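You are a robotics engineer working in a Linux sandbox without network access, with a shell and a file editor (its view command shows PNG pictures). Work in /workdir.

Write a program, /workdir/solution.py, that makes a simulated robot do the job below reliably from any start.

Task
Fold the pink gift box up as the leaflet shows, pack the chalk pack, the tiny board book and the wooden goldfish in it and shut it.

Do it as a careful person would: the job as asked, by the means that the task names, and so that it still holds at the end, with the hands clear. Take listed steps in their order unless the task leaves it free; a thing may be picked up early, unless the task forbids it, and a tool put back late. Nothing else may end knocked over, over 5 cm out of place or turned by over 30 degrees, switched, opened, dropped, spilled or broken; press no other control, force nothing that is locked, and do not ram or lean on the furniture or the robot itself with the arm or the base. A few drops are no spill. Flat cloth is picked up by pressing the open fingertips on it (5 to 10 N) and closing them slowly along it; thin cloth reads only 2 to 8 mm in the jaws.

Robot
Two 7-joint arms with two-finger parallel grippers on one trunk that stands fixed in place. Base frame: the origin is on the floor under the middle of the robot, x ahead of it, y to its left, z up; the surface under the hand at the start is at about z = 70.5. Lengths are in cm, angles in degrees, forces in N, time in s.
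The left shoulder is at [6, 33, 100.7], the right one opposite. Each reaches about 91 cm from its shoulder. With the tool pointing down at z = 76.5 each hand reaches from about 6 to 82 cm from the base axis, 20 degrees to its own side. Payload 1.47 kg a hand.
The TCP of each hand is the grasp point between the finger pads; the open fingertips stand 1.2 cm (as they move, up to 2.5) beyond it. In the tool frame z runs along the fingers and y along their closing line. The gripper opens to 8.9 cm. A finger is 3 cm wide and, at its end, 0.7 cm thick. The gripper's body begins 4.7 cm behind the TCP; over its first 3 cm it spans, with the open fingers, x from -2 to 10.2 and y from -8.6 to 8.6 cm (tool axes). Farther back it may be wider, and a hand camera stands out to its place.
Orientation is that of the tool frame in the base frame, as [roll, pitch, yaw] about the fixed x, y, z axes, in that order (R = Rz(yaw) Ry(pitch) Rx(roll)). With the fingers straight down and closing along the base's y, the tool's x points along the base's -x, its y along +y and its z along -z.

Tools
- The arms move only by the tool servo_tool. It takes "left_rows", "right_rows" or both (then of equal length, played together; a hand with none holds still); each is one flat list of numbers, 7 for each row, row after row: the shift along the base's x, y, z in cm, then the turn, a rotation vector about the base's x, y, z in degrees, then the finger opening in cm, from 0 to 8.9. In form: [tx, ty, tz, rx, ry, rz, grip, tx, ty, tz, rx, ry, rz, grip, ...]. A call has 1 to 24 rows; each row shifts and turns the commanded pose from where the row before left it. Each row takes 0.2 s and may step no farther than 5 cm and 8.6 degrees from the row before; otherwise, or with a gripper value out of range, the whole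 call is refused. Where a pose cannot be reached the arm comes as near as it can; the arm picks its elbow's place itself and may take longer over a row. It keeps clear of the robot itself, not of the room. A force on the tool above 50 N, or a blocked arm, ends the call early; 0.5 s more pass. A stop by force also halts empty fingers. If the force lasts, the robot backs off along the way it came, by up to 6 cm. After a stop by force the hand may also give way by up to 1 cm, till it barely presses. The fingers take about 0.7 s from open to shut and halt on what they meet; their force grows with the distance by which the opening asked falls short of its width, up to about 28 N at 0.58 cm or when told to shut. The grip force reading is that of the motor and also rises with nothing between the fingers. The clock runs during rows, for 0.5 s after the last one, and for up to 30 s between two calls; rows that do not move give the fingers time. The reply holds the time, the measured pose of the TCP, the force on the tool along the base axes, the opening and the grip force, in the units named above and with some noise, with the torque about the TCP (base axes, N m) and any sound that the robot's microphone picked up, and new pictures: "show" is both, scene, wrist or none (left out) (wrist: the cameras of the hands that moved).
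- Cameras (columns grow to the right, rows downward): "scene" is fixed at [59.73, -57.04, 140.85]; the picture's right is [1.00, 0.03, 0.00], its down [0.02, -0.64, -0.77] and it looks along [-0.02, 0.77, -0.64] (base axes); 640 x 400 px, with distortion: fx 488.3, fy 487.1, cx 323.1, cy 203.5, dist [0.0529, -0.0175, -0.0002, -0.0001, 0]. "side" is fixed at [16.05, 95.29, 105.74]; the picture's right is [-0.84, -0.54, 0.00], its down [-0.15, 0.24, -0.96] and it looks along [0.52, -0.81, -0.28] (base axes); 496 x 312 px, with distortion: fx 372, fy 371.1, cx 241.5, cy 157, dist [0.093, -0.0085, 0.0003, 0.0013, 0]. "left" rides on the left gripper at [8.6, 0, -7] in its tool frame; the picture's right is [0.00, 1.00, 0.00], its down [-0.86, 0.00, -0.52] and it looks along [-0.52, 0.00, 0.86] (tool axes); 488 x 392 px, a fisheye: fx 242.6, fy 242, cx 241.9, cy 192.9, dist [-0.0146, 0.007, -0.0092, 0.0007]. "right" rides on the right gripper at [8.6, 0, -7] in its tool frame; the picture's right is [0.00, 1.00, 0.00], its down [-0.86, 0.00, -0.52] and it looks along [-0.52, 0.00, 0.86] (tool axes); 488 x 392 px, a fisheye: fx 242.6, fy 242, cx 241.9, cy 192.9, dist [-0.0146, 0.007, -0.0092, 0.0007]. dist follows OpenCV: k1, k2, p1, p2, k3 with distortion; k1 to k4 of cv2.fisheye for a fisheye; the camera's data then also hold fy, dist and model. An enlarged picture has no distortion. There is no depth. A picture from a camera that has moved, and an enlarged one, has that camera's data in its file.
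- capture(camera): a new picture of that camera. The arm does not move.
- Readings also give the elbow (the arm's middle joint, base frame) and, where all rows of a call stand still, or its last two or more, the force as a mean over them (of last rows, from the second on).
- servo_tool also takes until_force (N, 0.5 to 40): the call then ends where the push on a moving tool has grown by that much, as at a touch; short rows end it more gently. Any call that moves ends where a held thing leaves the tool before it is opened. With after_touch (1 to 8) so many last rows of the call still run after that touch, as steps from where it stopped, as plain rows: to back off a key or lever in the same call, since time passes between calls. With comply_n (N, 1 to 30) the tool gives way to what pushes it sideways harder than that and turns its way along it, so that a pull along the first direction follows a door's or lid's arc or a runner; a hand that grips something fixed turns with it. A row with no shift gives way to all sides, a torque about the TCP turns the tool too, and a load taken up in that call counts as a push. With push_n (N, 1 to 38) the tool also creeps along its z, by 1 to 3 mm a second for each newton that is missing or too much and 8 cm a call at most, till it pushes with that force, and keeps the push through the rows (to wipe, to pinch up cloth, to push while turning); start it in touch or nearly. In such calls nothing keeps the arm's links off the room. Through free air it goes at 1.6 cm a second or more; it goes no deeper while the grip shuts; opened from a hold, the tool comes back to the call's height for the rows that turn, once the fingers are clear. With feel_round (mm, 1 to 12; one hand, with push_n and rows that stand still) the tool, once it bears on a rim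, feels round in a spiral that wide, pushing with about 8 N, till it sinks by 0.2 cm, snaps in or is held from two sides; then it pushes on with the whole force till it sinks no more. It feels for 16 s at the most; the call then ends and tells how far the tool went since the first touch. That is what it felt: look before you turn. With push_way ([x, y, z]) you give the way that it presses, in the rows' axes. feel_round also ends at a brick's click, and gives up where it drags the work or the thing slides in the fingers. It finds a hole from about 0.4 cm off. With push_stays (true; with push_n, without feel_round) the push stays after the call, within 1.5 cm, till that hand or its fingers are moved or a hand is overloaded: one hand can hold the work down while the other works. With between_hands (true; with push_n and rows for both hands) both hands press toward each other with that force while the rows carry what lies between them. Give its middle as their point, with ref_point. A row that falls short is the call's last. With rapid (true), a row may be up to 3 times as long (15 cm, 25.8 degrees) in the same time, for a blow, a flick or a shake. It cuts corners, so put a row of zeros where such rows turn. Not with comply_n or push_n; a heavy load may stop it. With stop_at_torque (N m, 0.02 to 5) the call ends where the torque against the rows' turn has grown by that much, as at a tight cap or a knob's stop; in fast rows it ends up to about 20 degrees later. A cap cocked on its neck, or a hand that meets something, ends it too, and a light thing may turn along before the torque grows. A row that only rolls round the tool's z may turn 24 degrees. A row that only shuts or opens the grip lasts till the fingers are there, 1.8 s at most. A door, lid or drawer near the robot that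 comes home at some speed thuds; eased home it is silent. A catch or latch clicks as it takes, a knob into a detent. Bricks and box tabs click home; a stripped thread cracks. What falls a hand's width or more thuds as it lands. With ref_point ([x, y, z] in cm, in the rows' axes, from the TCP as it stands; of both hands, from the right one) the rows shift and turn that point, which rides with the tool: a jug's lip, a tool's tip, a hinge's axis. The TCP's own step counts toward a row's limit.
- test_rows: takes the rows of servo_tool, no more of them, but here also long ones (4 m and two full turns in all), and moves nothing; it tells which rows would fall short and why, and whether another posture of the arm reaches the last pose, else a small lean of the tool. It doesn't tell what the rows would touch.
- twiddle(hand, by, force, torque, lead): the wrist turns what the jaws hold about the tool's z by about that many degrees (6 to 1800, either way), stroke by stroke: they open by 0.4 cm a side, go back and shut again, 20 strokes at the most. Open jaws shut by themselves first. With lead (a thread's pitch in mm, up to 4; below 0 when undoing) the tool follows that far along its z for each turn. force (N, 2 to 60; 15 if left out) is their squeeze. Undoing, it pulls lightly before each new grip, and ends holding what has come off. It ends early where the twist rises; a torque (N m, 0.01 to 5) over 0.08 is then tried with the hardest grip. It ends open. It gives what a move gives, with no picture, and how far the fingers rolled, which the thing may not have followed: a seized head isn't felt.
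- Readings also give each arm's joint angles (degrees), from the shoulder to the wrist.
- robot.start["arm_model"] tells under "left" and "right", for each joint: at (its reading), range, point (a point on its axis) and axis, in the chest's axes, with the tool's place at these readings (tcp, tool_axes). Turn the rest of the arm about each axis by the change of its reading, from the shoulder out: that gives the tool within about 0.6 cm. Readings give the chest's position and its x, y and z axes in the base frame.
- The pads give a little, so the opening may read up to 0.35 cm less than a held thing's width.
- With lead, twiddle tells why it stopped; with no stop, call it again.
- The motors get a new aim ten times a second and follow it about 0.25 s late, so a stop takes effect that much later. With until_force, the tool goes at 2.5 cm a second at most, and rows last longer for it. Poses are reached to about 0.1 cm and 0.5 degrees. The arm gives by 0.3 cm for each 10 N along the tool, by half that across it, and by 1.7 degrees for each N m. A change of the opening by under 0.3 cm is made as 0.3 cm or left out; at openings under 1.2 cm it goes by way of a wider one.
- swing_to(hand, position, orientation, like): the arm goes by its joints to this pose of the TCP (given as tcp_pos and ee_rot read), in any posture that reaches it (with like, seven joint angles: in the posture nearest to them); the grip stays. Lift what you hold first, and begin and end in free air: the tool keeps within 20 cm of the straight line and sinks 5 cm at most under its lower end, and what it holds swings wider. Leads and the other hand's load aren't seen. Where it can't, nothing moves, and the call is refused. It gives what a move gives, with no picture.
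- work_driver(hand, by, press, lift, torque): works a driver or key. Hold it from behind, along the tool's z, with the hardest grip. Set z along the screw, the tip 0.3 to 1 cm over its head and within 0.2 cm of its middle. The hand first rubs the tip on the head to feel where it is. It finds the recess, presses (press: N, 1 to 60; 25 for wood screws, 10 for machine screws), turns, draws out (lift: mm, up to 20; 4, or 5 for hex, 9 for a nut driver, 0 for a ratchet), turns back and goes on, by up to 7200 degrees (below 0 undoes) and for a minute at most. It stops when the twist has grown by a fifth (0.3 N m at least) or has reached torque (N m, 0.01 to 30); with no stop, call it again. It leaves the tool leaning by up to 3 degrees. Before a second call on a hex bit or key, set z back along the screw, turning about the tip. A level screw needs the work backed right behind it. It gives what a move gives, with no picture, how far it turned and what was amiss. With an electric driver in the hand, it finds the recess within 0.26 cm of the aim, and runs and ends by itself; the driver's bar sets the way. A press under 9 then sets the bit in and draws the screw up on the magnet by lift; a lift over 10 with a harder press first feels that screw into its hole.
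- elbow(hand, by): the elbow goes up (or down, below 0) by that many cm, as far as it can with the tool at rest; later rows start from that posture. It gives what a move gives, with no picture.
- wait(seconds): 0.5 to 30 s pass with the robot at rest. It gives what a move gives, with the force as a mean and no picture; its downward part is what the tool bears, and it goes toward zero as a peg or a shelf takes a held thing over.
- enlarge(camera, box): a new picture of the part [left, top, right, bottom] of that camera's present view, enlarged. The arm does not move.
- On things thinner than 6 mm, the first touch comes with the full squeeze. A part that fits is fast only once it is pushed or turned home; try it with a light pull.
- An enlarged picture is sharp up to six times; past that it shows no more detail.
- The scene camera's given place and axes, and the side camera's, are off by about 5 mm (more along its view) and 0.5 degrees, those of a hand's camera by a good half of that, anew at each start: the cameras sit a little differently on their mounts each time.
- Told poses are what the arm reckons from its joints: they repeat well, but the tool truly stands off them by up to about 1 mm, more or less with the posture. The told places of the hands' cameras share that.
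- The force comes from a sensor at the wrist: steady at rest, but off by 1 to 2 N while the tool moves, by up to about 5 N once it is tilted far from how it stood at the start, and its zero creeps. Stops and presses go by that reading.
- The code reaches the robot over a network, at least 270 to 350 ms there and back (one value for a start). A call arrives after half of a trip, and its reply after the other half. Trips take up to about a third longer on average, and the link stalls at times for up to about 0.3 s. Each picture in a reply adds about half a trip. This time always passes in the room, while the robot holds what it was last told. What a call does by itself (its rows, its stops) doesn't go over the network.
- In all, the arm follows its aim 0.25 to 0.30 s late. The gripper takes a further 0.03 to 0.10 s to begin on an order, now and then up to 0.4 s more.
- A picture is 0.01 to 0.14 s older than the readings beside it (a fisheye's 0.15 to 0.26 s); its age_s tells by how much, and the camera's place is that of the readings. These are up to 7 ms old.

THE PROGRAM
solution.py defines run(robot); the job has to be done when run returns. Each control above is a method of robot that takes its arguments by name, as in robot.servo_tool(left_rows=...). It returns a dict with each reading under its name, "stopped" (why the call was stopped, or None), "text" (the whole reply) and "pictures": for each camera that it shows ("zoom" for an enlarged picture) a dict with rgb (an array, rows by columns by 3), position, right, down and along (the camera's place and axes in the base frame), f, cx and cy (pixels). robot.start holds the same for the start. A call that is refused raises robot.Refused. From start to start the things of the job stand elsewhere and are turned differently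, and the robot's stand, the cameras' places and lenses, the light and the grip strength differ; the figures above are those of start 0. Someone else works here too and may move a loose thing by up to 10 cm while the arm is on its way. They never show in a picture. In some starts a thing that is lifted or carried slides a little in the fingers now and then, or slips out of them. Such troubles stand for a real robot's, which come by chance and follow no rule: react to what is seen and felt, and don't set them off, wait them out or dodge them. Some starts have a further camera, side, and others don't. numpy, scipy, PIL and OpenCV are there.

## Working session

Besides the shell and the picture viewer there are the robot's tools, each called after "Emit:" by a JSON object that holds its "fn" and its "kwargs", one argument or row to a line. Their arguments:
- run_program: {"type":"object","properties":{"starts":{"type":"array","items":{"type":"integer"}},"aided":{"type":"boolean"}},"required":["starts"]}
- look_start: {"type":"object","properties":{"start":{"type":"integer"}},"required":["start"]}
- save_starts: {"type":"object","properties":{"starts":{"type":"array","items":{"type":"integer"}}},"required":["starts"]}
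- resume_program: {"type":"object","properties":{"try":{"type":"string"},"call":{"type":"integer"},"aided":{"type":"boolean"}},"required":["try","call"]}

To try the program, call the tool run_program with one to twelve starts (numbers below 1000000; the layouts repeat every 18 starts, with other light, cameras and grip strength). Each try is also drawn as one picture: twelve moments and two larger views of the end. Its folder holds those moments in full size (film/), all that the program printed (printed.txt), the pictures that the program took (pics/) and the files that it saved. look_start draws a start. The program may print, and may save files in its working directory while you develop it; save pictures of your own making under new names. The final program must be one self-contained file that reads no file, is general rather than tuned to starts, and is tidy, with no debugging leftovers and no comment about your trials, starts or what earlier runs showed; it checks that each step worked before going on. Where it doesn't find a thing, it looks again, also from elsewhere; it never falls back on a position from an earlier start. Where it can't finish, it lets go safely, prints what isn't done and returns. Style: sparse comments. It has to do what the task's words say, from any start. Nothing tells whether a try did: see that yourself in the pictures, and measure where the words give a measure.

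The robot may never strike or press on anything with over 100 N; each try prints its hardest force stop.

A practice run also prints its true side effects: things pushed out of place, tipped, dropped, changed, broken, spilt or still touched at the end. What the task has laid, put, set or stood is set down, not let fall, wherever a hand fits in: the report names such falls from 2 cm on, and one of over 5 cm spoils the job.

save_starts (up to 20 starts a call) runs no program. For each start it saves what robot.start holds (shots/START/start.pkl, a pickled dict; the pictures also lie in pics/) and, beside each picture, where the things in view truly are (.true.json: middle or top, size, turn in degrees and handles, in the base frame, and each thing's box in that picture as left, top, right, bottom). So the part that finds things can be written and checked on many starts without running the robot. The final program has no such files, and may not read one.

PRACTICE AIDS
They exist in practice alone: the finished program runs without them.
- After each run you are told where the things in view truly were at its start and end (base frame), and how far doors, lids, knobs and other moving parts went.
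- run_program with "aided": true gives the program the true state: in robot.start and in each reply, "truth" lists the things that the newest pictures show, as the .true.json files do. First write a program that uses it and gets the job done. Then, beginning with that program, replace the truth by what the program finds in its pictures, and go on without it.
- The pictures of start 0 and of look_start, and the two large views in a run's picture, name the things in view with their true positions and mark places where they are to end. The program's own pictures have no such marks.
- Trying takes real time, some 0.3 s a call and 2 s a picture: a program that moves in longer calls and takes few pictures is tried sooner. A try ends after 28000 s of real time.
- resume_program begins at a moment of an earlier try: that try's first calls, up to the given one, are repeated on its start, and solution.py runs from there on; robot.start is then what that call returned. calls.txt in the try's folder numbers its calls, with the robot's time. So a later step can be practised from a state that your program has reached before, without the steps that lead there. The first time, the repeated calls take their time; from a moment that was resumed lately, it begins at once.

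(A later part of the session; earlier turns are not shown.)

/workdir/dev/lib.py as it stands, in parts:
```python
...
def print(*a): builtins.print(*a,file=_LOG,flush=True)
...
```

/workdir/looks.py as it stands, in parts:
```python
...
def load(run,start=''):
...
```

Emit:
{"fn": "run_program", "kwargs": {
  "starts": [1005,1007,1016,1009,1006,1018,1013,1008],
  "aided": false
}}

```text
start 1005: the program ran to its end; ended at 1051 s after 318 calls; force stops 0; side effects: none; picture: runs/080_start1005/film.png
truly, at the start (base frame, cm): pink gift box middle [55.4, 17.2, 70.6], turned -68.0 degrees; chalk pack middle [64.5, -22.2, 71.9], turned -169.0 degrees; pink gift box inside top [55.7, 17.3, 70.8], turned -68.0 degrees; tiny board book middle [53.0, -20.7, 71.9], turned -152.0 degrees; wooden goldfish middle [62.5, -13.5, 71.9], turned -156.0 degrees; pink gift box front wall middle [47.7, 14.0, 70.6], turned to 0.0 degrees (shut 90.0, open 0.0); pink gift box left front ear middle [43.7, 24.1, 70.6], turned to -0.0 degrees (shut 90.0, open 0.0); pink gift box right front ear middle [52.0, 4.0, 70.6], turned to -0.0 degrees (shut 90.0, open 0.0); pink gift box left outer wall middle [50.9, 28.0, 70.6], turned to -0.0 degrees (shut 90.0, open 0.0); pink gift box left wall top middle [49.7, 31.0, 70.6], turned to 0.0 degrees (shut 90.0, open 0.0); pink gift box right outer wall middle [59.8, 6.3, 70.6], turned to -0.0 degrees (shut 90.0, open 0.0); pink gift box left inner wall middle [48.5, 34.0, 70.6], turned to 0.0 degrees (shut 90.0, open 0.0); pink gift box back wall middle [63.1, 20.3, 70.6], turned to -0.0 degrees (shut 90.0, open 0.0); pink gift box right wall top middle [61.1, 3.3, 70.6], turned to 0.0 degrees (shut 90.0, open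 0.0); pink gift box left back ear middle [58.8, 30.3, 70.6], turned to 0.0 degrees (shut 90.0, open 0.0); pink gift box right inner wall middle [62.3, 0.4, 70.6], turned to 0.0 degrees (shut 90.0, open 0.0)
truly, at the end (base frame, cm): pink gift box middle [49.3, 20.1, 70.6], turned -103.0 degrees; chalk pack middle [51.7, 24.5, 71.6], turned -16.0 degrees; pink gift box inside top [49.7, 20.0, 70.8], turned -103.0 degrees; tiny board book middle [49.2, 15.7, 71.6], turned -101.0 degrees; wooden goldfish middle [50.8, 20.6, 71.6], turned -16.0 degrees; pink gift box left wall top middle [51.2, 28.4, 76.5], turned to 89.0 degrees (shut 90.0, open 0.0); pink gift box lid middle [49.4, 20.1, 76.2], turned to 91.5 degrees (shut 90.0, open 0.0); pink gift box left lid wing middle [51.1, 27.5, 74.1], turned to 90.5 degrees (shut 90.0, open 0.0); pink gift box left front ear middle [48.2, 29.1, 73.4], turned to 89.5 degrees (shut 90.0, open 0.0); pink gift box right wall top middle [47.4, 11.8, 76.5], turned to 89.6 degrees (shut 90.0, open 0.0); pink gift box left inner wall middle [51.1, 28.0, 73.6], turned to 90.3 degrees (shut 90.0, open 0.0); pink gift box left outer wall middle [51.3, 28.7, 73.6], turned to 89.5 degrees (shut 90.0, open 0.0); pink gift box left back ear middle [54.1, 27.7, 73.4], turned to 89.5 degrees (shut 90.0, open 0.0); pink gift box front wall middle [44.0, 21.3, 73.5], turned to 89.4 degrees (shut 90.0, open 0.0); pink gift box tuck flap middle [44.3, 21.2, 73.4], turned to 88.1 degrees (shut 90.0, open 0.0); pink gift box right front ear middle [44.5, 12.5, 73.4], turned to 89.5 degrees (shut 90.0, open 0.0)
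truly, parts that move: pink gift box front wall turns from 90 (shut) to 0 (open) degrees: 0 at the start, 0 to 139.5 on the way, 89.4 at the end; pink gift box left front ear turns from 90 (shut) to 0 (open) degrees: -0 at the start, -9.8 to 90 on the way, 89.5 at the end; pink gift box right front ear turns from 90 (shut) to 0 (open) degrees: -0 at the start, -9.8 to 90 on the way, 89.5 at the end; pink gift box left outer wall turns from 90 (shut) to 0 (open) degrees: -0 at the start, -0 to 90.4 on the way, 89.5 at the end; pink gift box left wall top turns from 90 (shut) to 0 (open) degrees: 0 at the start, 0 to 90.3 on the way, 89 at the end; pink gift box right outer wall turns from 90 (shut) to 0 (open) degrees: -0 at the start, -0 to 90.4 on the way, 89.5 at the end; pink gift box left inner wall turns from 90 (shut) to 0 (open) degrees: 0 at the start, 0 to 113.2 on the way, 90.3 at the end; pink gift box back wall turns from 90 (shut) to 0 (open) degrees: -0 at the start, -0 to 142.3 on the way, 91 at the end

start 1007: the program ran to its end; ended at 1104 s after 330 calls; force stops 0; side effects: none; picture: runs/080_start1007/film.png
truly, at the start (base frame, cm): pink gift box middle [61.1, 19.3, 70.6], turned -101.0 degrees; chalk pack middle [56.3, -16.0, 71.9], turned 2.0 degrees; pink gift box inside top [61.4, 19.2, 70.8], turned -101.0 degrees; tiny board book middle [67.5, -19.2, 71.9], turned 19.0 degrees; wooden goldfish middle [57.1, -24.9, 71.9], turned 15.0 degrees; pink gift box left outer wall middle [63.3, 30.8, 70.6], turned to -0.0 degrees (shut 90.0, open 0.0); pink gift box front wall middle [52.9, 20.9, 70.6], turned to 0.0 degrees (shut 90.0, open 0.0); pink gift box back wall middle [69.2, 17.7, 70.6], turned to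 -0.0 degrees (shut 90.0, open 0.0); pink gift box left front ear middle [55.1, 31.5, 70.6], turned to -0.0 degrees (shut 90.0, open 0.0); pink gift box left wall top middle [63.9, 34.0, 70.6], turned to 0.0 degrees (shut 90.0, open 0.0); pink gift box left back ear middle [71.2, 28.4, 70.6], turned to 0.0 degrees (shut 90.0, open 0.0); pink gift box left inner wall middle [64.5, 37.1, 70.6], turned to 0.0 degrees (shut 90.0, open 0.0); pink gift box right outer wall middle [58.8, 7.8, 70.6], turned to -0.0 degrees (shut 90.0, open 0.0); pink gift box right front ear middle [51.0, 10.2, 70.6], turned to -0.0 degrees (shut 90.0, open 0.0); pink gift box right back ear middle [67.0, 7.1, 70.6], turned to 0.0 degrees (shut 90.0, open 0.0); pink gift box lid middle [77.2, 16.1, 70.6], turned to -0.0 degrees (shut 90.0, open 0.0)
truly, at the end (base frame, cm): pink gift box middle [53.8, 18.3, 70.6], turned -107.0 degrees; chalk pack middle [55.7, 22.9, 71.6], turned 163.0 degrees; pink gift box inside top [54.2, 18.2, 70.8], turned -107.0 degrees; tiny board book middle [53.2, 14.1, 71.6], turned 74.0 degrees; wooden goldfish middle [54.5, 18.7, 71.6], turned 159.0 degrees; pink gift box left wall top middle [56.4, 26.5, 76.4], turned to 91.0 degrees (shut 90.0, open 0.0); pink gift box lid middle [53.9, 18.3, 76.2], turned to 91.5 degrees (shut 90.0, open 0.0); pink gift box left lid wing middle [56.2, 25.7, 74.1], turned to 88.9 degrees (shut 90.0, open 0.0); pink gift box left front ear middle [53.4, 27.4, 73.4], turned to 89.5 degrees (shut 90.0, open 0.0); pink gift box right wall top middle [51.3, 10.2, 76.5], turned to 88.2 degrees (shut 90.0, open 0.0); pink gift box left inner wall middle [56.2, 26.1, 73.6], turned to 88.2 degrees (shut 90.0, open 0.0); pink gift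 box left outer wall middle [56.5, 26.8, 73.6], turned to 89.5 degrees (shut 90.0, open 0.0); pink gift box left back ear middle [59.2, 25.6, 73.4], turned to 89.5 degrees (shut 90.0, open 0.0); pink gift box front wall middle [48.7, 19.9, 73.5], turned to 89.4 degrees (shut 90.0, open 0.0); pink gift box tuck flap middle [48.9, 19.9, 73.4], turned to 88.1 degrees (shut 90.0, open 0.0); pink gift box right front ear middle [48.4, 11.1, 73.4], turned to 89.5 degrees (shut 90.0, open 0.0)
truly, parts that move: pink gift box left outer wall turns from 90 (shut) to 0 (open) degrees: -0 at the start, -0 to 90.4 on the way, 89.5 at the end; pink gift box front wall turns from 90 (shut) to 0 (open) degrees: 0 at the start, 0 to 138.6 on the way, 89.4 at the end; pink gift box back wall turns from 90 (shut) to 0 (open) degrees: -0 at the start, -0 to 142.4 on the way, 91 at the end; pink gift box left front ear turns from 90 (shut) to 0 (open) degrees: -0 at the start, -7.9 to 89.9 on the way, 89.5 at the end; pink gift box left wall top turns from 90 (shut) to 0 (open) degrees: 0 at the start, 0 to 92.4 on the way, 91 at the end; pink gift box left back ear turns from 90 (shut) to 0 (open) degrees: 0 at the start, -0.8 to 126.7 on the way, 89.5 at the end; pink gift box left inner wall turns from 90 (shut) to 0 (open) degrees: 0 at the start, 0 to 110.2 on the way, 88.2 at the end; pink gift box right outer wall turns from 90 (shut) to 0 (open) degrees: -0 at the start, -0 to 90.4 on the way, 89.5 at the end

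start 1016: the program ran to its end; ended at 13 s after 5 calls; force stops 0; side effects: none; picture: runs/080_start1016/film.png
truly, at the start (base frame, cm): pink gift box middle [57.3, 31.6, 70.6], turned -106.0 degrees; chalk pack middle [65.3, -3.4, 71.9], turned -94.0 degrees; pink gift box inside top [57.7, 31.5, 70.8], turned -106.0 degrees; tiny board book middle [60.8, -14.2, 71.9], turned -77.0 degrees; wooden goldfish middle [56.4, -3.1, 71.9], turned -81.0 degrees; pink gift box front wall middle [49.3, 33.8, 70.6], turned to 0.0 degrees (shut 90.0, open 0.0); wooden play tray middle [60.7, -9.7, 71.2], turned -89.0 degrees; pink gift box left front ear middle [52.4, 44.3, 70.6], turned to -0.0 degrees (shut 90.0, open 0.0); pink gift box right front ear middle [46.5, 23.4, 70.6], turned to -0.0 degrees (shut 90.0, open 0.0); pink gift box left outer wall middle [60.5, 42.9, 70.6], turned to -0.0 degrees (shut 90.0, open 0.0); pink gift box right outer wall middle [54.1, 20.3, 70.6], turned to -0.0 degrees (shut 90.0, open 0.0); pink gift box back wall middle [65.3, 29.3, 70.6], turned to -0.0 degrees (shut 90.0, open 0.0); pink gift box left wall top middle [61.3, 46.0, 70.6], turned to 0.0 degrees (shut 90.0, open 0.0); pink gift box right wall top middle [53.2, 17.2, 70.6], turned to 0.0 degrees (shut 90.0, open 0.0); pink gift box left back ear middle [68.1, 39.8, 70.6], turned to 0.0 degrees (shut 90.0, open 0.0); pink gift box left inner wall middle [62.2, 49.1, 70.6], turned to 0.0 degrees (shut 90.0, open 0.0)
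truly, at the end (base frame, cm): pink gift box middle [57.3, 31.6, 70.6], turned -106.0 degrees; chalk pack middle [65.3, -3.4, 71.9], turned -94.0 degrees; pink gift box inside top [57.7, 31.5, 70.8], turned -106.0 degrees; tiny board book middle [60.8, -14.2, 71.9], turned -77.0 degrees; wooden goldfish middle [56.4, -3.1, 71.9], turned -81.0 degrees; pink gift box front wall middle [49.3, 33.8, 70.6], turned to 0.0 degrees (shut 90.0, open 0.0); wooden play tray middle [60.7, -9.7, 71.2], turned -89.0 degrees; pink gift box left front ear middle [52.4, 44.3, 70.6], turned to -0.0 degrees (shut 90.0, open 0.0); pink gift box left outer wall middle [60.5, 42.9, 70.6], turned to -0.0 degrees (shut 90.0, open 0.0); pink gift box right front ear middle [46.5, 23.4, 70.6], turned to -0.0 degrees (shut 90.0, open 0.0); pink gift box left wall top middle [61.3, 46.0, 70.6], turned to 0.0 degrees (shut 90.0, open 0.0); pink gift box right outer wall middle [54.1, 20.3, 70.6], turned to -0.0 degrees (shut 90.0, open 0.0); pink gift box back wall middle [65.3, 29.3, 70.6], turned to -0.0 degrees (shut 90.0, open 0.0); pink gift box left back ear middle [68.1, 39.8, 70.6], turned to 0.0 degrees (shut 90.0, open 0.0); pink gift box left inner wall middle [62.2, 49.1, 70.6], turned to 0.0 degrees (shut 90.0, open 0.0); pink gift box right wall top middle [53.2, 17.2, 70.6], turned to 0.0 degrees (shut 90.0, open 0.0)
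truly, parts that move: pink gift box front wall turns from 90 (shut) to 0 (open) degrees: 0 at the start, 0 to 0 on the way, 0 at the end; pink gift box left front ear turns from 90 (shut) to 0 (open) degrees: -0 at the start, -0 to -0 on the way, -0 at the end; pink gift box right front ear turns from 90 (shut) to 0 (open) degrees: -0 at the start, -0 to -0 on the way, -0 at the end; pink gift box left outer wall turns from 90 (shut) to 0 (open) degrees: -0 at the start, -0 to -0 on the way, -0 at the end; pink gift box right outer wall turns from 90 (shut) to 0 (open) degrees: -0 at the start, -0 to -0 on the way, -0 at the end; pink gift box back wall turns from 90 (shut) to 0 (open) degrees: -0 at the start, -0 to -0 on the way, -0 at the end; pink gift box left wall top turns from 90 (shut) to 0 (open) degrees: 0 at the start, 0 to 0 on the way, 0 at the end; pink gift box right wall top turns from 90 (shut) to 0 (open) degrees: 0 at the start, 0 to 0 on the way, 0 at the end
Giving up: the left hand can't reach. Not done: fold the box, pack the chalk pack, pack the tiny board book, pack the wooden goldfish, shut the lid.

start 1009: the program ran to its end; ended at 1122 s after 344 calls; force stops 0; side effects: none; picture: runs/080_start1009/film.png
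truly, at the start (base frame, cm): pink gift box middle [54.9, 15.7, 70.6], turned -45.0 degrees; chalk pack middle [53.3, -26.1, 71.9], turned 83.0 degrees; pink gift box inside top [55.2, 16.0, 70.8], turned -45.0 degrees; tiny board book middle [58.3, -15.6, 71.9], turned 100.0 degrees; wooden goldfish middle [62.1, -26.9, 71.9], turned 96.0 degrees; wooden play tray middle [58.1, -20.1, 71.2], turned 88.0 degrees; pink gift box back wall middle [60.7, 21.6, 70.6], turned to -0.0 degrees (shut 90.0, open 0.0); pink gift box lid middle [66.4, 27.4, 70.6], turned to -0.0 degrees (shut 90.0, open 0.0); pink gift box right back ear middle [68.4, 13.9, 70.6], turned to 0.0 degrees (shut 90.0, open 0.0); pink gift box left back ear middle [52.9, 29.1, 70.6], turned to 0.0 degrees (shut 90.0, open 0.0); pink gift box right lid wing middle [73.5, 20.6, 70.6], turned to 0.0 degrees (shut 90.0, open 0.0); pink gift box right outer wall middle [63.3, 7.4, 70.6], turned to -0.0 degrees (shut 90.0, open 0.0); pink gift box left lid wing middle [59.5, 34.3, 70.6], turned to 0.0 degrees (shut 90.0, open 0.0); pink gift box left outer wall middle [46.5, 23.9, 70.6], turned to -0.0 degrees (shut 90.0, open 0.0); pink gift box front wall middle [49.1, 9.8, 70.6], turned to 0.0 degrees (shut 90.0, open 0.0); pink gift box right wall top middle [65.6, 5.2, 70.6], turned to 0.0 degrees (shut 90.0, open 0.0)
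truly, at the end (base frame, cm): pink gift box middle [49.0, 20.6, 70.6], turned -101.0 degrees; chalk pack middle [51.0, 25.0, 71.6], turned -14.0 degrees; pink gift box inside top [49.4, 20.5, 70.8], turned -101.0 degrees; tiny board book middle [49.0, 16.0, 71.6], turned 170.0 degrees; wooden goldfish middle [50.2, 20.8, 71.6], turned 175.0 degrees; pink gift box left wall top middle [50.7, 29.0, 76.5], turned to 88.5 degrees (shut 90.0, open 0.0); pink gift box lid middle [49.1, 20.6, 76.2], turned to 91.5 degrees (shut 90.0, open 0.0); pink gift box left lid wing middle [50.6, 28.1, 74.1], turned to 92.4 degrees (shut 90.0, open 0.0); pink gift box left front ear middle [47.7, 29.6, 73.4], turned to 89.5 degrees (shut 90.0, open 0.0); pink gift box right wall top middle [47.4, 12.3, 76.5], turned to 89.3 degrees (shut 90.0, open 0.0); pink gift box left inner wall middle [50.6, 28.6, 73.6], turned to 90.8 degrees (shut 90.0, open 0.0); pink gift box left outer wall middle [50.8, 29.3, 73.6], turned to 89.5 degrees (shut 90.0, open 0.0); pink gift box left back ear middle [53.6, 28.4, 73.4], turned to 89.5 degrees (shut 90.0, open 0.0); pink gift box front wall middle [43.7, 21.7, 73.5], turned to 89.3 degrees (shut 90.0, open 0.0); pink gift box tuck flap middle [44.0, 21.6, 73.4], turned to 88.1 degrees (shut 90.0, open 0.0); pink gift box right front ear middle [44.4, 12.9, 73.4], turned to 89.5 degrees (shut 90.0, open 0.0)
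truly, parts that move: pink gift box back wall turns from 90 (shut) to 0 (open) degrees: -0 at the start, -0 to 142 on the way, 91.1 at the end; pink gift box lid turns from 90 (shut) to 0 (open) degrees: -0 at the start, -9.1 to 91.5 on the way, 91.5 at the end; pink gift box right back ear turns from 90 (shut) to 0 (open) degrees: 0 at the start, -12.2 to 152.1 on the way, 89.5 at the end; pink gift box left back ear turns from 90 (shut) to 0 (open) degrees: 0 at the start, -0.8 to 133.9 on the way, 89.5 at the end; pink gift box right lid wing turns from 90 (shut) to 0 (open) degrees: 0 at the start, 0 to 146.6 on the way, 88.9 at the end; pink gift box right outer wall turns from 90 (shut) to 0 (open) degrees: -0 at the start, -0 to 90.4 on the way, 89.5 at the end; pink gift box left lid wing turns from 90 (shut) to 0 (open) degrees: 0 at the start, 0 to 164.2 on the way, 92.4 at the end; pink gift box left outer wall turns from 90 (shut) to 0 (open) degrees: -0 at the start, -0 to 90.4 on the way, 89.5 at the end

start 1006: the program ran to its end; ended at 1105 s after 339 calls; force stops 0; side effects: none; picture: runs/080_start1006/film.png
truly, at the start (base frame, cm): pink gift box middle [46.2, 30.3, 70.6], turned -80.0 degrees; chalk pack middle [47.8, -29.0, 71.9], turned 82.0 degrees; pink gift box inside top [46.6, 30.4, 70.8], turned -80.0 degrees; tiny board book middle [53.0, -18.6, 71.9], turned 99.0 degrees; wooden goldfish middle [56.7, -29.9, 71.9], turned 95.0 degrees; pink gift box right front ear middle [40.2, 18.1, 70.6], turned to -0.0 degrees (shut 90.0, open 0.0); pink gift box right outer wall middle [48.4, 18.8, 70.6], turned to -0.0 degrees (shut 90.0, open 0.0); pink gift box right wall top middle [49.0, 15.6, 70.6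], turned to 0.0 degrees (shut 90.0, open 0.0); pink gift box right inner wall middle [49.5, 12.4, 70.6], turned to 0.0 degrees (shut 90.0, open 0.0); wooden play tray middle [52.8, -23.1, 71.2], turned 87.0 degrees; pink gift box front wall middle [38.1, 28.8, 70.6], turned to 0.0 degrees (shut 90.0, open 0.0); pink gift box right back ear middle [56.2, 21.1, 70.6], turned to 0.0 degrees (shut 90.0, open 0.0); pink gift box back wall middle [54.4, 31.8, 70.6], turned to -0.0 degrees (shut 90.0, open 0.0); pink gift box right lid wing middle [64.2, 23.6, 70.6], turned to 0.0 degrees (shut 90.0, open 0.0); pink gift box left front ear middle [36.2, 39.5, 70.6], turned to -0.0 degrees (shut 90.0, open 0.0); pink gift box left outer wall middle [44.1, 41.9, 70.6], turned to -0.0 degrees (shut 90.0, open 0.0)
truly, at the end (base frame, cm): pink gift box middle [44.5, 26.0, 70.6], turned -103.0 degrees; chalk pack middle [46.3, 30.5, 71.6], turned -13.0 degrees; pink gift box inside top [44.9, 26.0, 70.8], turned -103.0 degrees; tiny board book middle [44.0, 21.8, 71.6], turned 167.0 degrees; wooden goldfish middle [45.6, 26.5, 71.6], turned 172.0 degrees; pink gift box left wall top middle [46.4, 34.3, 76.5], turned to 88.3 degrees (shut 90.0, open 0.0); pink gift box lid middle [44.5, 26.0, 76.2], turned to 91.5 degrees (shut 90.0, open 0.0); pink gift box left lid wing middle [46.3, 33.5, 74.1], turned to 90.4 degrees (shut 90.0, open 0.0); pink gift box left front ear middle [43.4, 35.0, 73.4], turned to 89.5 degrees (shut 90.0, open 0.0); pink gift box right wall top middle [42.5, 17.7, 76.5], turned to 88.1 degrees (shut 90.0, open 0.0); pink gift box left inner wall middle [46.3, 34.0, 73.6], turned to 91.0 degrees (shut 90.0, open 0.0); pink gift box left outer wall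 middle [46.5, 34.7, 73.6], turned to 89.5 degrees (shut 90.0, open 0.0); pink gift box left back ear middle [49.3, 33.7, 73.4], turned to 89.5 degrees (shut 90.0, open 0.0); pink gift box front wall middle [39.2, 27.3, 73.5], turned to 89.3 degrees (shut 90.0, open 0.0); pink gift box tuck flap middle [39.5, 27.2, 73.4], turned to 88.1 degrees (shut 90.0, open 0.0); pink gift box right front ear middle [39.6, 18.5, 73.4], turned to 89.5 degrees (shut 90.0, open 0.0)
truly, parts that move: pink gift box right front ear turns from 90 (shut) to 0 (open) degrees: -0 at the start, -9.8 to 90 on the way, 89.5 at the end; pink gift box right outer wall turns from 90 (shut) to 0 (open) degrees: -0 at the start, -0 to 90.4 on the way, 89.5 at the end; pink gift box right wall top turns from 90 (shut) to 0 (open) degrees: 0 at the start, 0 to 99.5 on the way, 88.1 at the end; pink gift box right inner wall turns from 90 (shut) to 0 (open) degrees: 0 at the start, 0 to 108.6 on the way, 91.2 at the end; pink gift box front wall turns from 90 (shut) to 0 (open) degrees: 0 at the start, 0 to 139.5 on the way, 89.3 at the end; pink gift box right back ear turns from 90 (shut) to 0 (open) degrees: 0 at the start, -11.9 to 153.3 on the way, 89.5 at the end; pink gift box back wall turns from 90 (shut) to 0 (open) degrees: -0 at the start, -0 to 141.8 on the way, 91 at the end; pink gift box right lid wing turns from 90 (shut) to 0 (open) degrees: 0 at the start, 0 to 150.8 on the way, 90.1 at the end

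start 1018: the program ran to its end; ended at 1123 s after 338 calls; force stops 0; side effects: none; picture: runs/080_start1018/film.png
truly, at the start (base frame, cm): pink gift box middle [61.6, 17.0, 70.6], turned -72.0 degrees; chalk pack middle [59.1, -30.6, 71.9], turned 88.0 degrees; pink gift box inside top [62.0, 17.2, 70.8], turned -72.0 degrees; tiny board book middle [63.0, -19.6, 71.9], turned 105.0 degrees; wooden goldfish middle [68.0, -30.5, 71.9], turned 101.0 degrees; pink gift box front wall middle [53.8, 14.5, 70.6], turned to 0.0 degrees (shut 90.0, open 0.0); pink gift box left front ear middle [50.5, 24.8, 70.6], turned to -0.0 degrees (shut 90.0, open 0.0); pink gift box left outer wall middle [58.0, 28.2, 70.6], turned to -0.0 degrees (shut 90.0, open 0.0); pink gift box right front ear middle [57.2, 4.2, 70.6], turned to -0.0 degrees (shut 90.0, open 0.0); pink gift box left wall top middle [57.0, 31.3, 70.6], turned to 0.0 degrees (shut 90.0, open 0.0); pink gift box left inner wall middle [56.0, 34.3, 70.6], turned to 0.0 degrees (shut 90.0, open 0.0); pink gift box right outer wall middle [65.3, 5.9, 70.6], turned to -0.0 degrees (shut 90.0, open 0.0); pink gift box back wall middle [69.5, 19.6, 70.6], turned to -0.0 degrees (shut 90.0, open 0.0); pink gift box left back ear middle [66.0, 29.9, 70.6], turned to 0.0 degrees (shut 90.0, open 0.0); pink gift box right wall top middle [66.3, 2.8, 70.6], turned to 0.0 degrees (shut 90.0, open 0.0); pink gift box right inner wall middle [67.2, -0.2, 70.6], turned to 0.0 degrees (shut 90.0, open 0.0)
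truly, at the end (base frame, cm): pink gift box middle [53.7, 16.2, 70.6], turned -109.0 degrees; chalk pack middle [55.9, 20.5, 71.6], turned -17.0 degrees; pink gift box inside top [54.1, 16.1, 70.8], turned -109.0 degrees; tiny board book middle [53.1, 12.0, 71.6], turned 163.0 degrees; wooden goldfish middle [54.6, 16.5, 71.6], turned 158.0 degrees; pink gift box left wall top middle [56.5, 24.3, 76.5], turned to 86.6 degrees (shut 90.0, open 0.0); pink gift box lid middle [53.8, 16.2, 76.2], turned to 91.5 degrees (shut 90.0, open 0.0); pink gift box left lid wing middle [56.3, 23.4, 74.1], turned to 92.0 degrees (shut 90.0, open 0.0); pink gift box left front ear middle [53.6, 25.3, 73.4], turned to 89.5 degrees (shut 90.0, open 0.0); pink gift box right wall top middle [50.9, 8.2, 76.5], turned to 90.0 degrees (shut 90.0, open 0.0); pink gift box left inner wall middle [56.4, 23.9, 73.6], turned to 92.7 degrees (shut 90.0, open 0.0); pink gift box left outer wall middle [56.6, 24.6, 73.6], turned to 89.5 degrees (shut 90.0, open 0.0); pink gift box left back ear middle [59.3, 23.3, 73.4], turned to 89.5 degrees (shut 90.0, open 0.0); pink gift box front wall middle [48.6, 18.0, 73.5], turned to 89.3 degrees (shut 90.0, open 0.0); pink gift box tuck flap middle [48.9, 17.9, 73.4], turned to 88.1 degrees (shut 90.0, open 0.0); pink gift box right front ear middle [48.0, 9.2, 73.4], turned to 89.5 degrees (shut 90.0, open 0.0)
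truly, parts that move: pink gift box front wall turns from 90 (shut) to 0 (open) degrees: 0 at the start, 0 to 140.1 on the way, 89.3 at the end; pink gift box left front ear turns from 90 (shut) to 0 (open) degrees: -0 at the start, -11 to 90 on the way, 89.5 at the end; pink gift box left outer wall turns from 90 (shut) to 0 (open) degrees: -0 at the start, -0 to 90.4 on the way, 89.5 at the end; pink gift box right front ear turns from 90 (shut) to 0 (open) degrees: -0 at the start, -11 to 90.7 on the way, 89.5 at the end; pink gift box left wall top turns from 90 (shut) to 0 (open) degrees: 0 at the start, 0 to 87.9 on the way, 86.6 at the end; pink gift box left inner wall turns from 90 (shut) to 0 (open) degrees: 0 at the start, 0 to 117.5 on the way, 92.7 at the end; pink gift box right outer wall turns from 90 (shut) to 0 (open) degrees: -0 at the start, -0 to 90.4 on the way, 89.5 at the end; pink gift box back wall turns from 90 (shut) to 0 (open) degrees: -0 at the start, -0 to 141.4 on the way, 91 at the end

start 1013: the program ran to its end; ended at 1219 s after 390 calls; force stops 0; side effects: none; picture: runs/080_start1013/film.png
truly, at the start (base frame, cm): pink gift box middle [63.4, 33.1, 70.6], turned -81.0 degrees; chalk pack middle [66.7, -10.1, 71.9], turned 81.0 degrees; pink gift box inside top [63.8, 33.2, 70.8], turned -81.0 degrees; tiny board book middle [72.0, 0.3, 71.9], turned 98.0 degrees; wooden goldfish middle [75.5, -11.1, 71.9], turned 94.0 degrees; pink gift box left front ear middle [53.7, 42.6, 70.6], turned to -0.0 degrees (shut 90.0, open 0.0); pink gift box front wall middle [55.3, 31.9, 70.6], turned to 0.0 degrees (shut 90.0, open 0.0); pink gift box left outer wall middle [61.7, 44.7, 70.6], turned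 to -0.0 degrees (shut 90.0, open 0.0); pink gift box left wall top middle [61.2, 47.9, 70.6], turned to 0.0 degrees (shut 90.0, open 0.0); pink gift box left inner wall middle [60.7, 51.1, 70.6], turned to 0.0 degrees (shut 90.0, open 0.0); pink gift box right front ear middle [57.0, 21.1, 70.6], turned to -0.0 degrees (shut 90.0, open 0.0); pink gift box left back ear middle [69.9, 45.0, 70.6], turned to 0.0 degrees (shut 90.0, open 0.0); pink gift box back wall middle [71.7, 34.3, 70.6], turned to -0.0 degrees (shut 90.0, open 0.0); pink gift box right outer wall middle [65.2, 21.5, 70.6], turned to -0.0 degrees (shut 90.0, open 0.0); pink gift box right wall top middle [65.6, 18.3, 70.6], turned to 0.0 degrees (shut 90.0, open 0.0); pink gift box right back ear middle [73.1, 23.6, 70.6], turned to 0.0 degrees (shut 90.0, open 0.0)
truly, at the end (base frame, cm): pink gift box middle [58.4, 19.8, 70.6], turned -73.0 degrees; chalk pack middle [58.0, 24.6, 71.6], turned 15.0 degrees; pink gift box inside top [58.8, 19.9, 70.8], turned -73.0 degrees; tiny board book middle [61.1, 16.2, 71.6], turned 18.0 degrees; wooden goldfish middle [76.4, -8.7, 71.9], turned 102.0 degrees; pink gift box tuck flap middle [64.2, 21.6, 89.5], turned to -1.1 degrees (shut 90.0, open 0.0); pink gift box left lid wing middle [60.9, 30.9, 81.8], turned to 0.1 degrees (shut 90.0, open 0.0); pink gift box lid middle [63.8, 21.5, 81.7], turned to -1.7 degrees (shut 90.0, open 0.0); pink gift box left wall top middle [55.9, 27.9, 76.5], turned to 86.9 degrees (shut 90.0, open 0.0); pink gift box right lid wing middle [66.8, 12.1, 81.8], turned to 0.0 degrees (shut 90.0, open 0.0); pink gift box left front ear middle [53.0, 27.0, 73.4], turned to 89.5 degrees (shut 90.0, open 0.0); pink gift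 box left inner wall middle [56.0, 27.6, 73.6], turned to 92.4 degrees (shut 90.0, open 0.0); pink gift box front wall middle [53.3, 18.2, 73.5], turned to 90.0 degrees (shut 90.0, open 0.0); pink gift box left outer wall middle [55.8, 28.3, 73.6], turned to 89.5 degrees (shut 90.0, open 0.0); pink gift box left back ear middle [58.8, 28.8, 73.4], turned to 89.5 degrees (shut 90.0, open 0.0); pink gift box right wall top middle [61.0, 11.7, 76.4], turned to 91.2 degrees (shut 90.0, open 0.0)
truly, parts that move: pink gift box left front ear turns from 90 (shut) to 0 (open) degrees: -0 at the start, -7 to 90.7 on the way, 89.5 at the end; pink gift box front wall turns from 90 (shut) to 0 (open) degrees: 0 at the start, 0 to 138.2 on the way, 90 at the end; pink gift box left outer wall turns from 90 (shut) to 0 (open) degrees: -0 at the start, -0 to 90.4 on the way, 89.5 at the end; pink gift box left wall top turns from 90 (shut) to 0 (open) degrees: 0 at the start, 0 to 88.2 on the way, 86.9 at the end; pink gift box left inner wall turns from 90 (shut) to 0 (open) degrees: 0 at the start, 0 to 116.9 on the way, 92.4 at the end; pink gift box right front ear turns from 90 (shut) to 0 (open) degrees: -0 at the start, -7 to 90 on the way, 89.5 at the end; pink gift box left back ear turns from 90 (shut) to 0 (open) degrees: 0 at the start, -0.8 to 148.2 on the way, 89.5 at the end; pink gift box back wall turns from 90 (shut) to 0 (open) degrees: -0 at the start, -0 to 142.2 on the way, 89.4 at the end
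pack the wooden goldfish: stopped in row 3 (right hand): the held thing left the tool; the commanded pose is now the measured one
pack the wooden goldfish: the right hand can't reach
pack the wooden goldfish: the right hand can't reach
pack the wooden goldfish: the right hand can't reach
Giving up: couldn't pack the wooden goldfish. Not done: pack the wooden goldfish, shut the lid.

start 1008: the program ran to its end; ended at 1116 s after 341 calls; force stops 0; side effects: none; picture: runs/080_start1008/film.png
truly, at the start (base frame, cm): pink gift box middle [57.1, 28.6, 70.6], turned -70.0 degrees; chalk pack middle [59.8, -0.3, 71.9], turned -95.0 degrees; pink gift box inside top [57.4, 28.8, 70.8], turned -70.0 degrees; tiny board book middle [55.2, -11.1, 71.9], turned -78.0 degrees; wooden goldfish middle [50.9, 0.1, 71.9], turned -82.0 degrees; wooden play tray middle [55.2, -6.6, 71.2], turned -90.0 degrees; pink gift box front wall middle [49.3, 25.8, 70.6], turned to 0.0 degrees (shut 90.0, open 0.0); pink gift box left front ear middle [45.7, 36.0, 70.6], turned to -0.0 degrees (shut 90.0, open 0.0); pink gift box right front ear middle [53.2, 15.6, 70.6], turned to -0.0 degrees (shut 90.0, open 0.0); pink gift box left outer wall middle [53.0, 39.6, 70.6], turned to -0.0 degrees (shut 90.0, open 0.0); pink gift box left wall top middle [51.9, 42.7, 70.6], turned to 0.0 degrees (shut 90.0, open 0.0); pink gift box right outer wall middle [61.1, 17.6, 70.6], turned to -0.0 degrees (shut 90.0, open 0.0); pink gift box left inner wall middle [50.8, 45.7, 70.6], turned to 0.0 degrees (shut 90.0, open 0.0); pink gift box back wall middle [64.9, 31.5, 70.6], turned to -0.0 degrees (shut 90.0, open 0.0); pink gift box right wall top middle [62.2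, 14.6, 70.6], turned to 0.0 degrees (shut 90.0, open 0.0); pink gift box right inner wall middle [63.3, 11.6, 70.6], turned to 0.0 degrees (shut 90.0, open 0.0)
truly, at the end (base frame, cm): pink gift box middle [48.9, 22.1, 70.6], turned -76.0 degrees; chalk pack middle [48.5, 26.7, 71.6], turned -166.0 degrees; pink gift box inside top [49.3, 22.2, 70.8], turned -76.0 degrees; tiny board book middle [50.8, 18.1, 71.6], turned 14.0 degrees; wooden goldfish middle [49.5, 22.7, 71.6], turned -160.0 degrees; pink gift box right wall top middle [51.0, 13.8, 76.4], turned to 91.3 degrees (shut 90.0, open 0.0); pink gift box lid middle [49.0, 22.1, 76.2], turned to 91.5 degrees (shut 90.0, open 0.0); pink gift box right front ear middle [48.1, 13.1, 73.4], turned to 89.5 degrees (shut 90.0, open 0.0); pink gift box left wall top middle [46.8, 30.3, 76.5], turned to 89.7 degrees (shut 90.0, open 0.0); pink gift box right lid wing middle [50.9, 14.6, 74.1], turned to 88.9 degrees (shut 90.0, open 0.0); pink gift box front wall middle [43.7, 20.7, 73.5], turned to 89.4 degrees (shut 90.0, open 0.0); pink gift box tuck flap middle [44.0, 20.8, 73.4], turned to 88.1 degrees (shut 90.0, open 0.0); pink gift box right inner wall middle [50.9, 14.2, 73.6], turned to 88.0 degrees (shut 90.0, open 0.0); pink gift box right outer wall middle [51.1, 13.5, 73.6], turned to 89.5 degrees (shut 90.0, open 0.0); pink gift box left front ear middle [43.9, 29.6, 73.4], turned to 89.5 degrees (shut 90.0, open 0.0); pink gift box right back ear middle [53.9, 14.5, 73.4], turned to 89.5 degrees (shut 90.0, open 0.0)
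truly, parts that move: pink gift box front wall turns from 90 (shut) to 0 (open) degrees: 0 at the start, 0 to 136.8 on the way, 89.4 at the end; pink gift box left front ear turns from 90 (shut) to 0 (open) degrees: -0 at the start, -4.3 to 90.5 on the way, 89.5 at the end; pink gift box right front ear turns from 90 (shut) to 0 (open) degrees: -0 at the start, -4.3 to 90.2 on the way, 89.5 at the end; pink gift box left outer wall turns from 90 (shut) to 0 (open) degrees: -0 at the start, -0 to 90.4 on the way, 89.5 at the end; pink gift box left wall top turns from 90 (shut) to 0 (open) degrees: 0 at the start, 0 to 91.1 on the way, 89.7 at the end; pink gift box right outer wall turns from 90 (shut) to 0 (open) degrees: -0 at the start, -0 to 90.4 on the way, 89.5 at the end; pink gift box left inner wall turns from 90 (shut) to 0 (open) degrees: 0 at the start, 0 to 113.4 on the way, 89.6 at the end; pink gift box back wall turns from 90 (shut) to 0 (open) degrees: -0 at the start, -0 to 140.5 on the way, 91 at the end
```

```bash
cd /workdir; for d in runs/080*; do echo "== $d"; cat $d/printed.txt | cut -c1-200; done
```

```text
== runs/080_start1005
== runs/080_start1006
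== runs/080_start1007
== runs/080_start1008
== runs/080_start1009
== runs/080_start1013
pack the wooden goldfish: stopped in row 3 (right hand): the held thing left the tool; the commanded pose is now the measured one
pack the wooden goldfish: the right hand can't reach
pack the wooden goldfish: the right hand can't reach
pack the wooden goldfish: the right hand can't reach
Giving up: couldn't pack the wooden goldfish. Not done: pack the wooden goldfish, shut the lid.
== runs/080_start1016
Giving up: the left hand can't reach. Not done: fold the box, pack the chalk pack, pack the tiny board book, pack the wooden goldfish, shut the lid.
== runs/080_start1018
```

```bash
cd /workdir && ls runs/080_start1016 runs/080_start1016/pics; cut -c1-400 runs/080_start1016/calls.txt; echo; tail -75 runs/080_start1013/calls.txt | cut -c1-210
```

```text
runs/080_start1016:
calls.txt
film
film.png
pics
printed.txt
solution.py

runs/080_start1016/pics:
000_left.json
000_left.png
000_right.json
000_right.png
000_scene.json
000_scene.png
000_side.json
000_side.png
1 2.6 s servo_tool
2 3.8 s servo_tool
3 10.7 s swing_to
4 11.9 s servo_tool
5 13.0 s servo_tool

316 1020.9 s servo_tool
317 1026.9 s servo_tool
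318 1028.2 s servo_tool
319 1029.9 s servo_tool
320 1031.9 s servo_tool
321 1035.4 s servo_tool
322 1036.7 s servo_tool
323 1039.6 s servo_tool
324 1040.9 s servo_tool
325 1043.1 s servo_tool
326 1045.1 s servo_tool
327 1047.4 s servo_tool
328 1050.5 s servo_tool
329 1051.7 s servo_tool
330 1053.5 s servo_tool
331 1055.5 s servo_tool
332 1058.3 s servo_tool
333 1059.3 s servo_tool
334 1062.4 s servo_tool
335 1063.6 s servo_tool
336 1065.3 s servo_tool
337 1066.6 s servo_tool
338 1068.5 s servo_tool
339 1070.1 s servo_tool
340 1074.0 s servo_tool
341 1076.2 s servo_tool
342 1077.5 s servo_tool
343 1080.6 s servo_tool
344 1086.3 s servo_tool
345 1091.1 s servo_tool
346 1093.4 s servo_tool
347 1095.8 s servo_tool
348 1100.2 s servo_tool
349 1106.0 s servo_tool
350 1111.2 s servo_tool
351 1112.4 s servo_tool
352 1114.3 s servo_tool
353 1115.5 s servo_tool
354 1117.4 s servo_tool
355 1119.5 s servo_tool
356 1123.3 s servo_tool
357 1124.4 s servo_tool
358 1127.6 s servo_tool
359 1128.9 s servo_tool
360 1130.7 s servo_tool
361 1131.9 s servo_tool
362 1134.5 s servo_tool
363 1135.9 s servo_tool
364 1140.5 s servo_tool
365 1142.8 s servo_tool
366 1144.8 s servo_tool
367 1148.0 s servo_tool
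368 1153.8 s servo_tool
369 1158.7 s servo_tool
370 1161.0 s servo_tool
371 1163.2 s servo_tool
372 1167.3 s servo_tool
373 1173.1 s servo_tool
374 1177.7 s servo_tool
375 1178.9 s servo_tool
376 1181.4 s servo_tool
377 1183.4 s servo_tool
378 1187.9 s servo_tool
379 1190.2 s servo_tool
380 1192.2 s servo_tool
381 1195.3 s servo_tool
382 1201.1 s servo_tool
383 1206.2 s servo_tool
384 1208.4 s servo_tool
385 1210.7 s servo_tool
386 1212.1 s servo_tool
387 1214.1 s servo_tool
388 1215.4 s servo_tool
389 1217.3 s swing_to
390 1218.5 s servo_tool
```

Emit:
{"fn": "save_starts", "kwargs": {
  "starts": [1016,1013]
}}

```text
shots/1016: start.pkl, pics/000_scene.true.json, pics/000_right.true.json, pics/000_left.true.json, pics/000_side.true.json
shots/1013: start.pkl, pics/000_scene.true.json, pics/000_right.true.json, pics/000_left.true.json, pics/000_side.true.json
```

```bash
cd /workdir && cat > t94.py <<'E'
import pickle,glob,numpy as np
np.set_printoptions(precision=0,suppress=True,linewidth=200)
for n in list(range(18))+[1016,1013]:
    st=pickle.load(open(f'shots/{n}/start.pkl','rb'))
    print(n,*[ (np.array(st[h+k])) for h in ('left','right') for k in ('_tcp_pos','_ee_rot','_joint angles')], np.array(st['chest position']))
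print(np.array(st['arm_model']['left']['range']).T, np.array(st['arm_model']['right']['range']).T)
E
python3 t94.py; ls runs/080_start1013/pics | grep png | tail -24 | tr '\n' ' '; python3 - <<'E'
from PIL import Image
import glob
fs=sorted(glob.glob('/workdir/runs/080_start1013/pics/*_right.png'))[-10:]
print(fs)
W=Image.new('RGB',(5*400,2*321))
for i,f in enumerate(fs): W.paste(Image.open(f).resize((400,321)),(i%5*400,i//5*321))
W.save('/workdir/v.png')
E
```

```text
0 [ 45.  35. 103.] [-180.    0.  180.] [-33. -19.  27. 124.   9.  73. 170.] [ 50.  -8. 102.] [ 180.    0. -180.] [   8.    5.   23.  102.   -2.   73. -149.] [ -0.  -0. 101.]
1 [44. 15. 99.] [-180.    0. -180.] [  40.  -11.  -13.  125.   -3.   66. -152.] [ 40. -23. 104.] [-180.    0. -180.] [  77.  -38.  -45.  127.  -26.   83. -138.] [  0.   0. 101.]
2 [49. 22. 97.] [180.   0. 180.] [ 105.  -36.  -76.  120.  -37.   74. -136.] [ 44. -14. 100.] [180.   0. 180.] [  65.  -11.  -35.  121.   -7.   68. -147.] [  0.  -0. 101.]
3 [46. 28. 98.] [-180.    0.  180.] [  78.  -30.  -60.  127.  -28.   71. -149.] [ 43. -16. 103.] [180.   0. 180.] [  83.  -22.  -50.  120.  -17.   75. -141.] [  0.  -0. 101.]
4 [48. 24. 94.] [-180.    0.  180.] [  91.  -27.  -72.  128.  -28.   64. -146.] [ 61. -23.  95.] [180.   0. 180.] [ -47.   46.   80.   94.  -46.   80. -141.] [  0.   0. 101.]
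5 [46. 27. 99.] [180.   0. 180.] [  78.  -30.  -59.  127.  -27.   72. -148.] [ 50.  -8. 104.] [-180.    0.  180.] [   8.    6.   23.   98.   -2.   76. -149.] [  0.  -0. 101.]
6 [49. 32. 98.] [-180.   -0. -180.] [  75.  -24.  -66.  122.  -23.   70. -160.] [ 44. -14. 100.] [-180.    0.  180.] [  65.  -12.  -36.  121.   -7.   68. -147.] [ -0.  -0. 101.]
7 [ 44.  15. 105.] [ 180.   -0. -180.] [  40.  -12.  -14.  116.   -3.   76. -152.] [ 58. -21.  97.] [ 180.    0. -180.] [ -51.   42.   85.  100.  -43.   79. -138.] [ -0.  -0. 101.]
8 [ 46.  26. 103.] [-180.    0. -180.] [  73.  -25.  -53.  120.  -20.   77. -152.] [ 64. -14.  94.] [ 180.    0. -180.] [ -14.   36.   44.   81.  -25.   73. -147.] [  0.  -0. 101.]
9 [47. 25. 95.] [ 180.    0. -180.] [  88.  -28.  -69.  128.  -29.   66. -146.] [ 45. -12. 100.] [180.   0. 180.] [  32.   -6.   -3.  118.   -0.   68. -151.] [ -0.  -0. 101.]
10 [ 44.  15. 101.] [180.   0. 180.] [  40.  -12.  -13.  122.   -3.   69. -152.] [ 46. -27. 102.] [ 180.    0. -180.] [  87.  -38.  -61.  120.  -33.   82. -143.] [  0.  -0. 101.]
11 [46. 17. 98.] [-180.    0.  180.] [  45.   -9.  -22.  123.   -4.   65. -156.] [ 47. -22.  99.] [180.   0. 180.] [ 102.  -44.  -68.  122.  -41.   81. -131.] [  0.   0. 101.]
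12 [ 44.  14. 103.] [180.   0. 180.] [  45.  -10.  -16.  116.   -3.   74. -151.] [ 63. -22.  94.] [-180.    0. -180.] [ -26.   30.   47.   91.  -23.   69. -154.] [ -0.   0. 101.]
13 [ 46.  27. 103.] [-180.    0.  180.] [  71.  -27.  -52.  120.  -21.   78. -153.] [ 58. -20.  94.] [-180.    0.  180.] [ -47.   45.   82.  100.  -45.   77. -136.] [  0.   0. 101.]
14 [ 41.  32. 105.] [-180.    0. -180.] [  51.  -34.  -37.  128.  -20.   82. -158.] [46. -4. 97.] [180.   0. 180.] [  20.    4.   16.  111.   -1.   65. -144.] [ -0.   0. 101.]
15 [48. 16. 95.] [-180.    0.  180.] [  18.   -2.    5.  122.    0.   60. -158.] [ 49. -23.  94.] [ 180.    0. -180.] [  94.  -18.  -77.  124.  -20.   62. -152.] [ -0.   0. 101.]
16 [ 48.  26. 102.] [180.   0. 180.] [  77.  -20.  -59.  117.  -18.   74. -156.] [ 58. -26. 100.] [180.   0. 180.] [ -56.   39.   86.   97.  -40.   82. -145.] [  0.   0. 101.]
17 [ 43.  17. 102.] [-180.    0. -180.] [  39.  -15.  -14.  123.   -4.   72. -153.] [ 61. -19.  94.] [ 180.    0. -180.] [ -24.   27.   47.   95.  -21.   67. -153.] [  0.   0. 101.]
1016 [ 50.  34. 105.] [-180.    0. -180.] [  73.  -20.  -64.  111.  -18.   78. -166.] [ 46.  -8. 102.] [-180.    0.  180.] [  28.   -3.    4.  111.    0.   72. -148.] [ -0.  -0. 101.]
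1013 [50. 40. 97.] [-180.    0.  180.] [-90. -18.  75. 120.  19.  66. 157.] [ 50. -60. 100.] [ 180.   -0. -180.] [ -5.   9. -29. 102.   5.  70. 145.] [  0.  -0. 101.]
[[-175. -116. -175.   -3. -175.  -95. -175.]
 [ 175.  118.  175.  181.  175.  178.  175.]] [[-175. -116. -175.   -3. -175.  -95. -175.]
 [ 175.  118.  175.  181.  175.  178.  175.]]
378_right.png 384_right.png 390_right.png 397_left.png 397_right.png 400_left.png 400_right.png 401_right.png 402_right.png 407_right.png 409_right.png 415_right.png 422_left.png 422_right.png 425_left.png 425_right.png 426_right.png 427_right.png 437_left.png 437_right.png 440_left.png 440_right.png 441_right.png 442_right.png ['/workdir/runs/080_start1013/pics/409_right.png', '/workdir/runs/080_start1013/pics/415_right.png', '/workdir/runs/080_start1013/pics/422_right.png', '/workdir/runs/080_start1013/pics/425_right.png', '/workdir/runs/080_start1013/pics/426_right.png', '/workdir/runs/080_start1013/pics/427_right.png', '/workdir/runs/080_start1013/pics/437_right.png', '/workdir/runs/080_start1013/pics/440_right.png', '/workdir/runs/080_start1013/pics/441_right.png', '/workdir/runs/080_start1013/pics/442_right.png']
```

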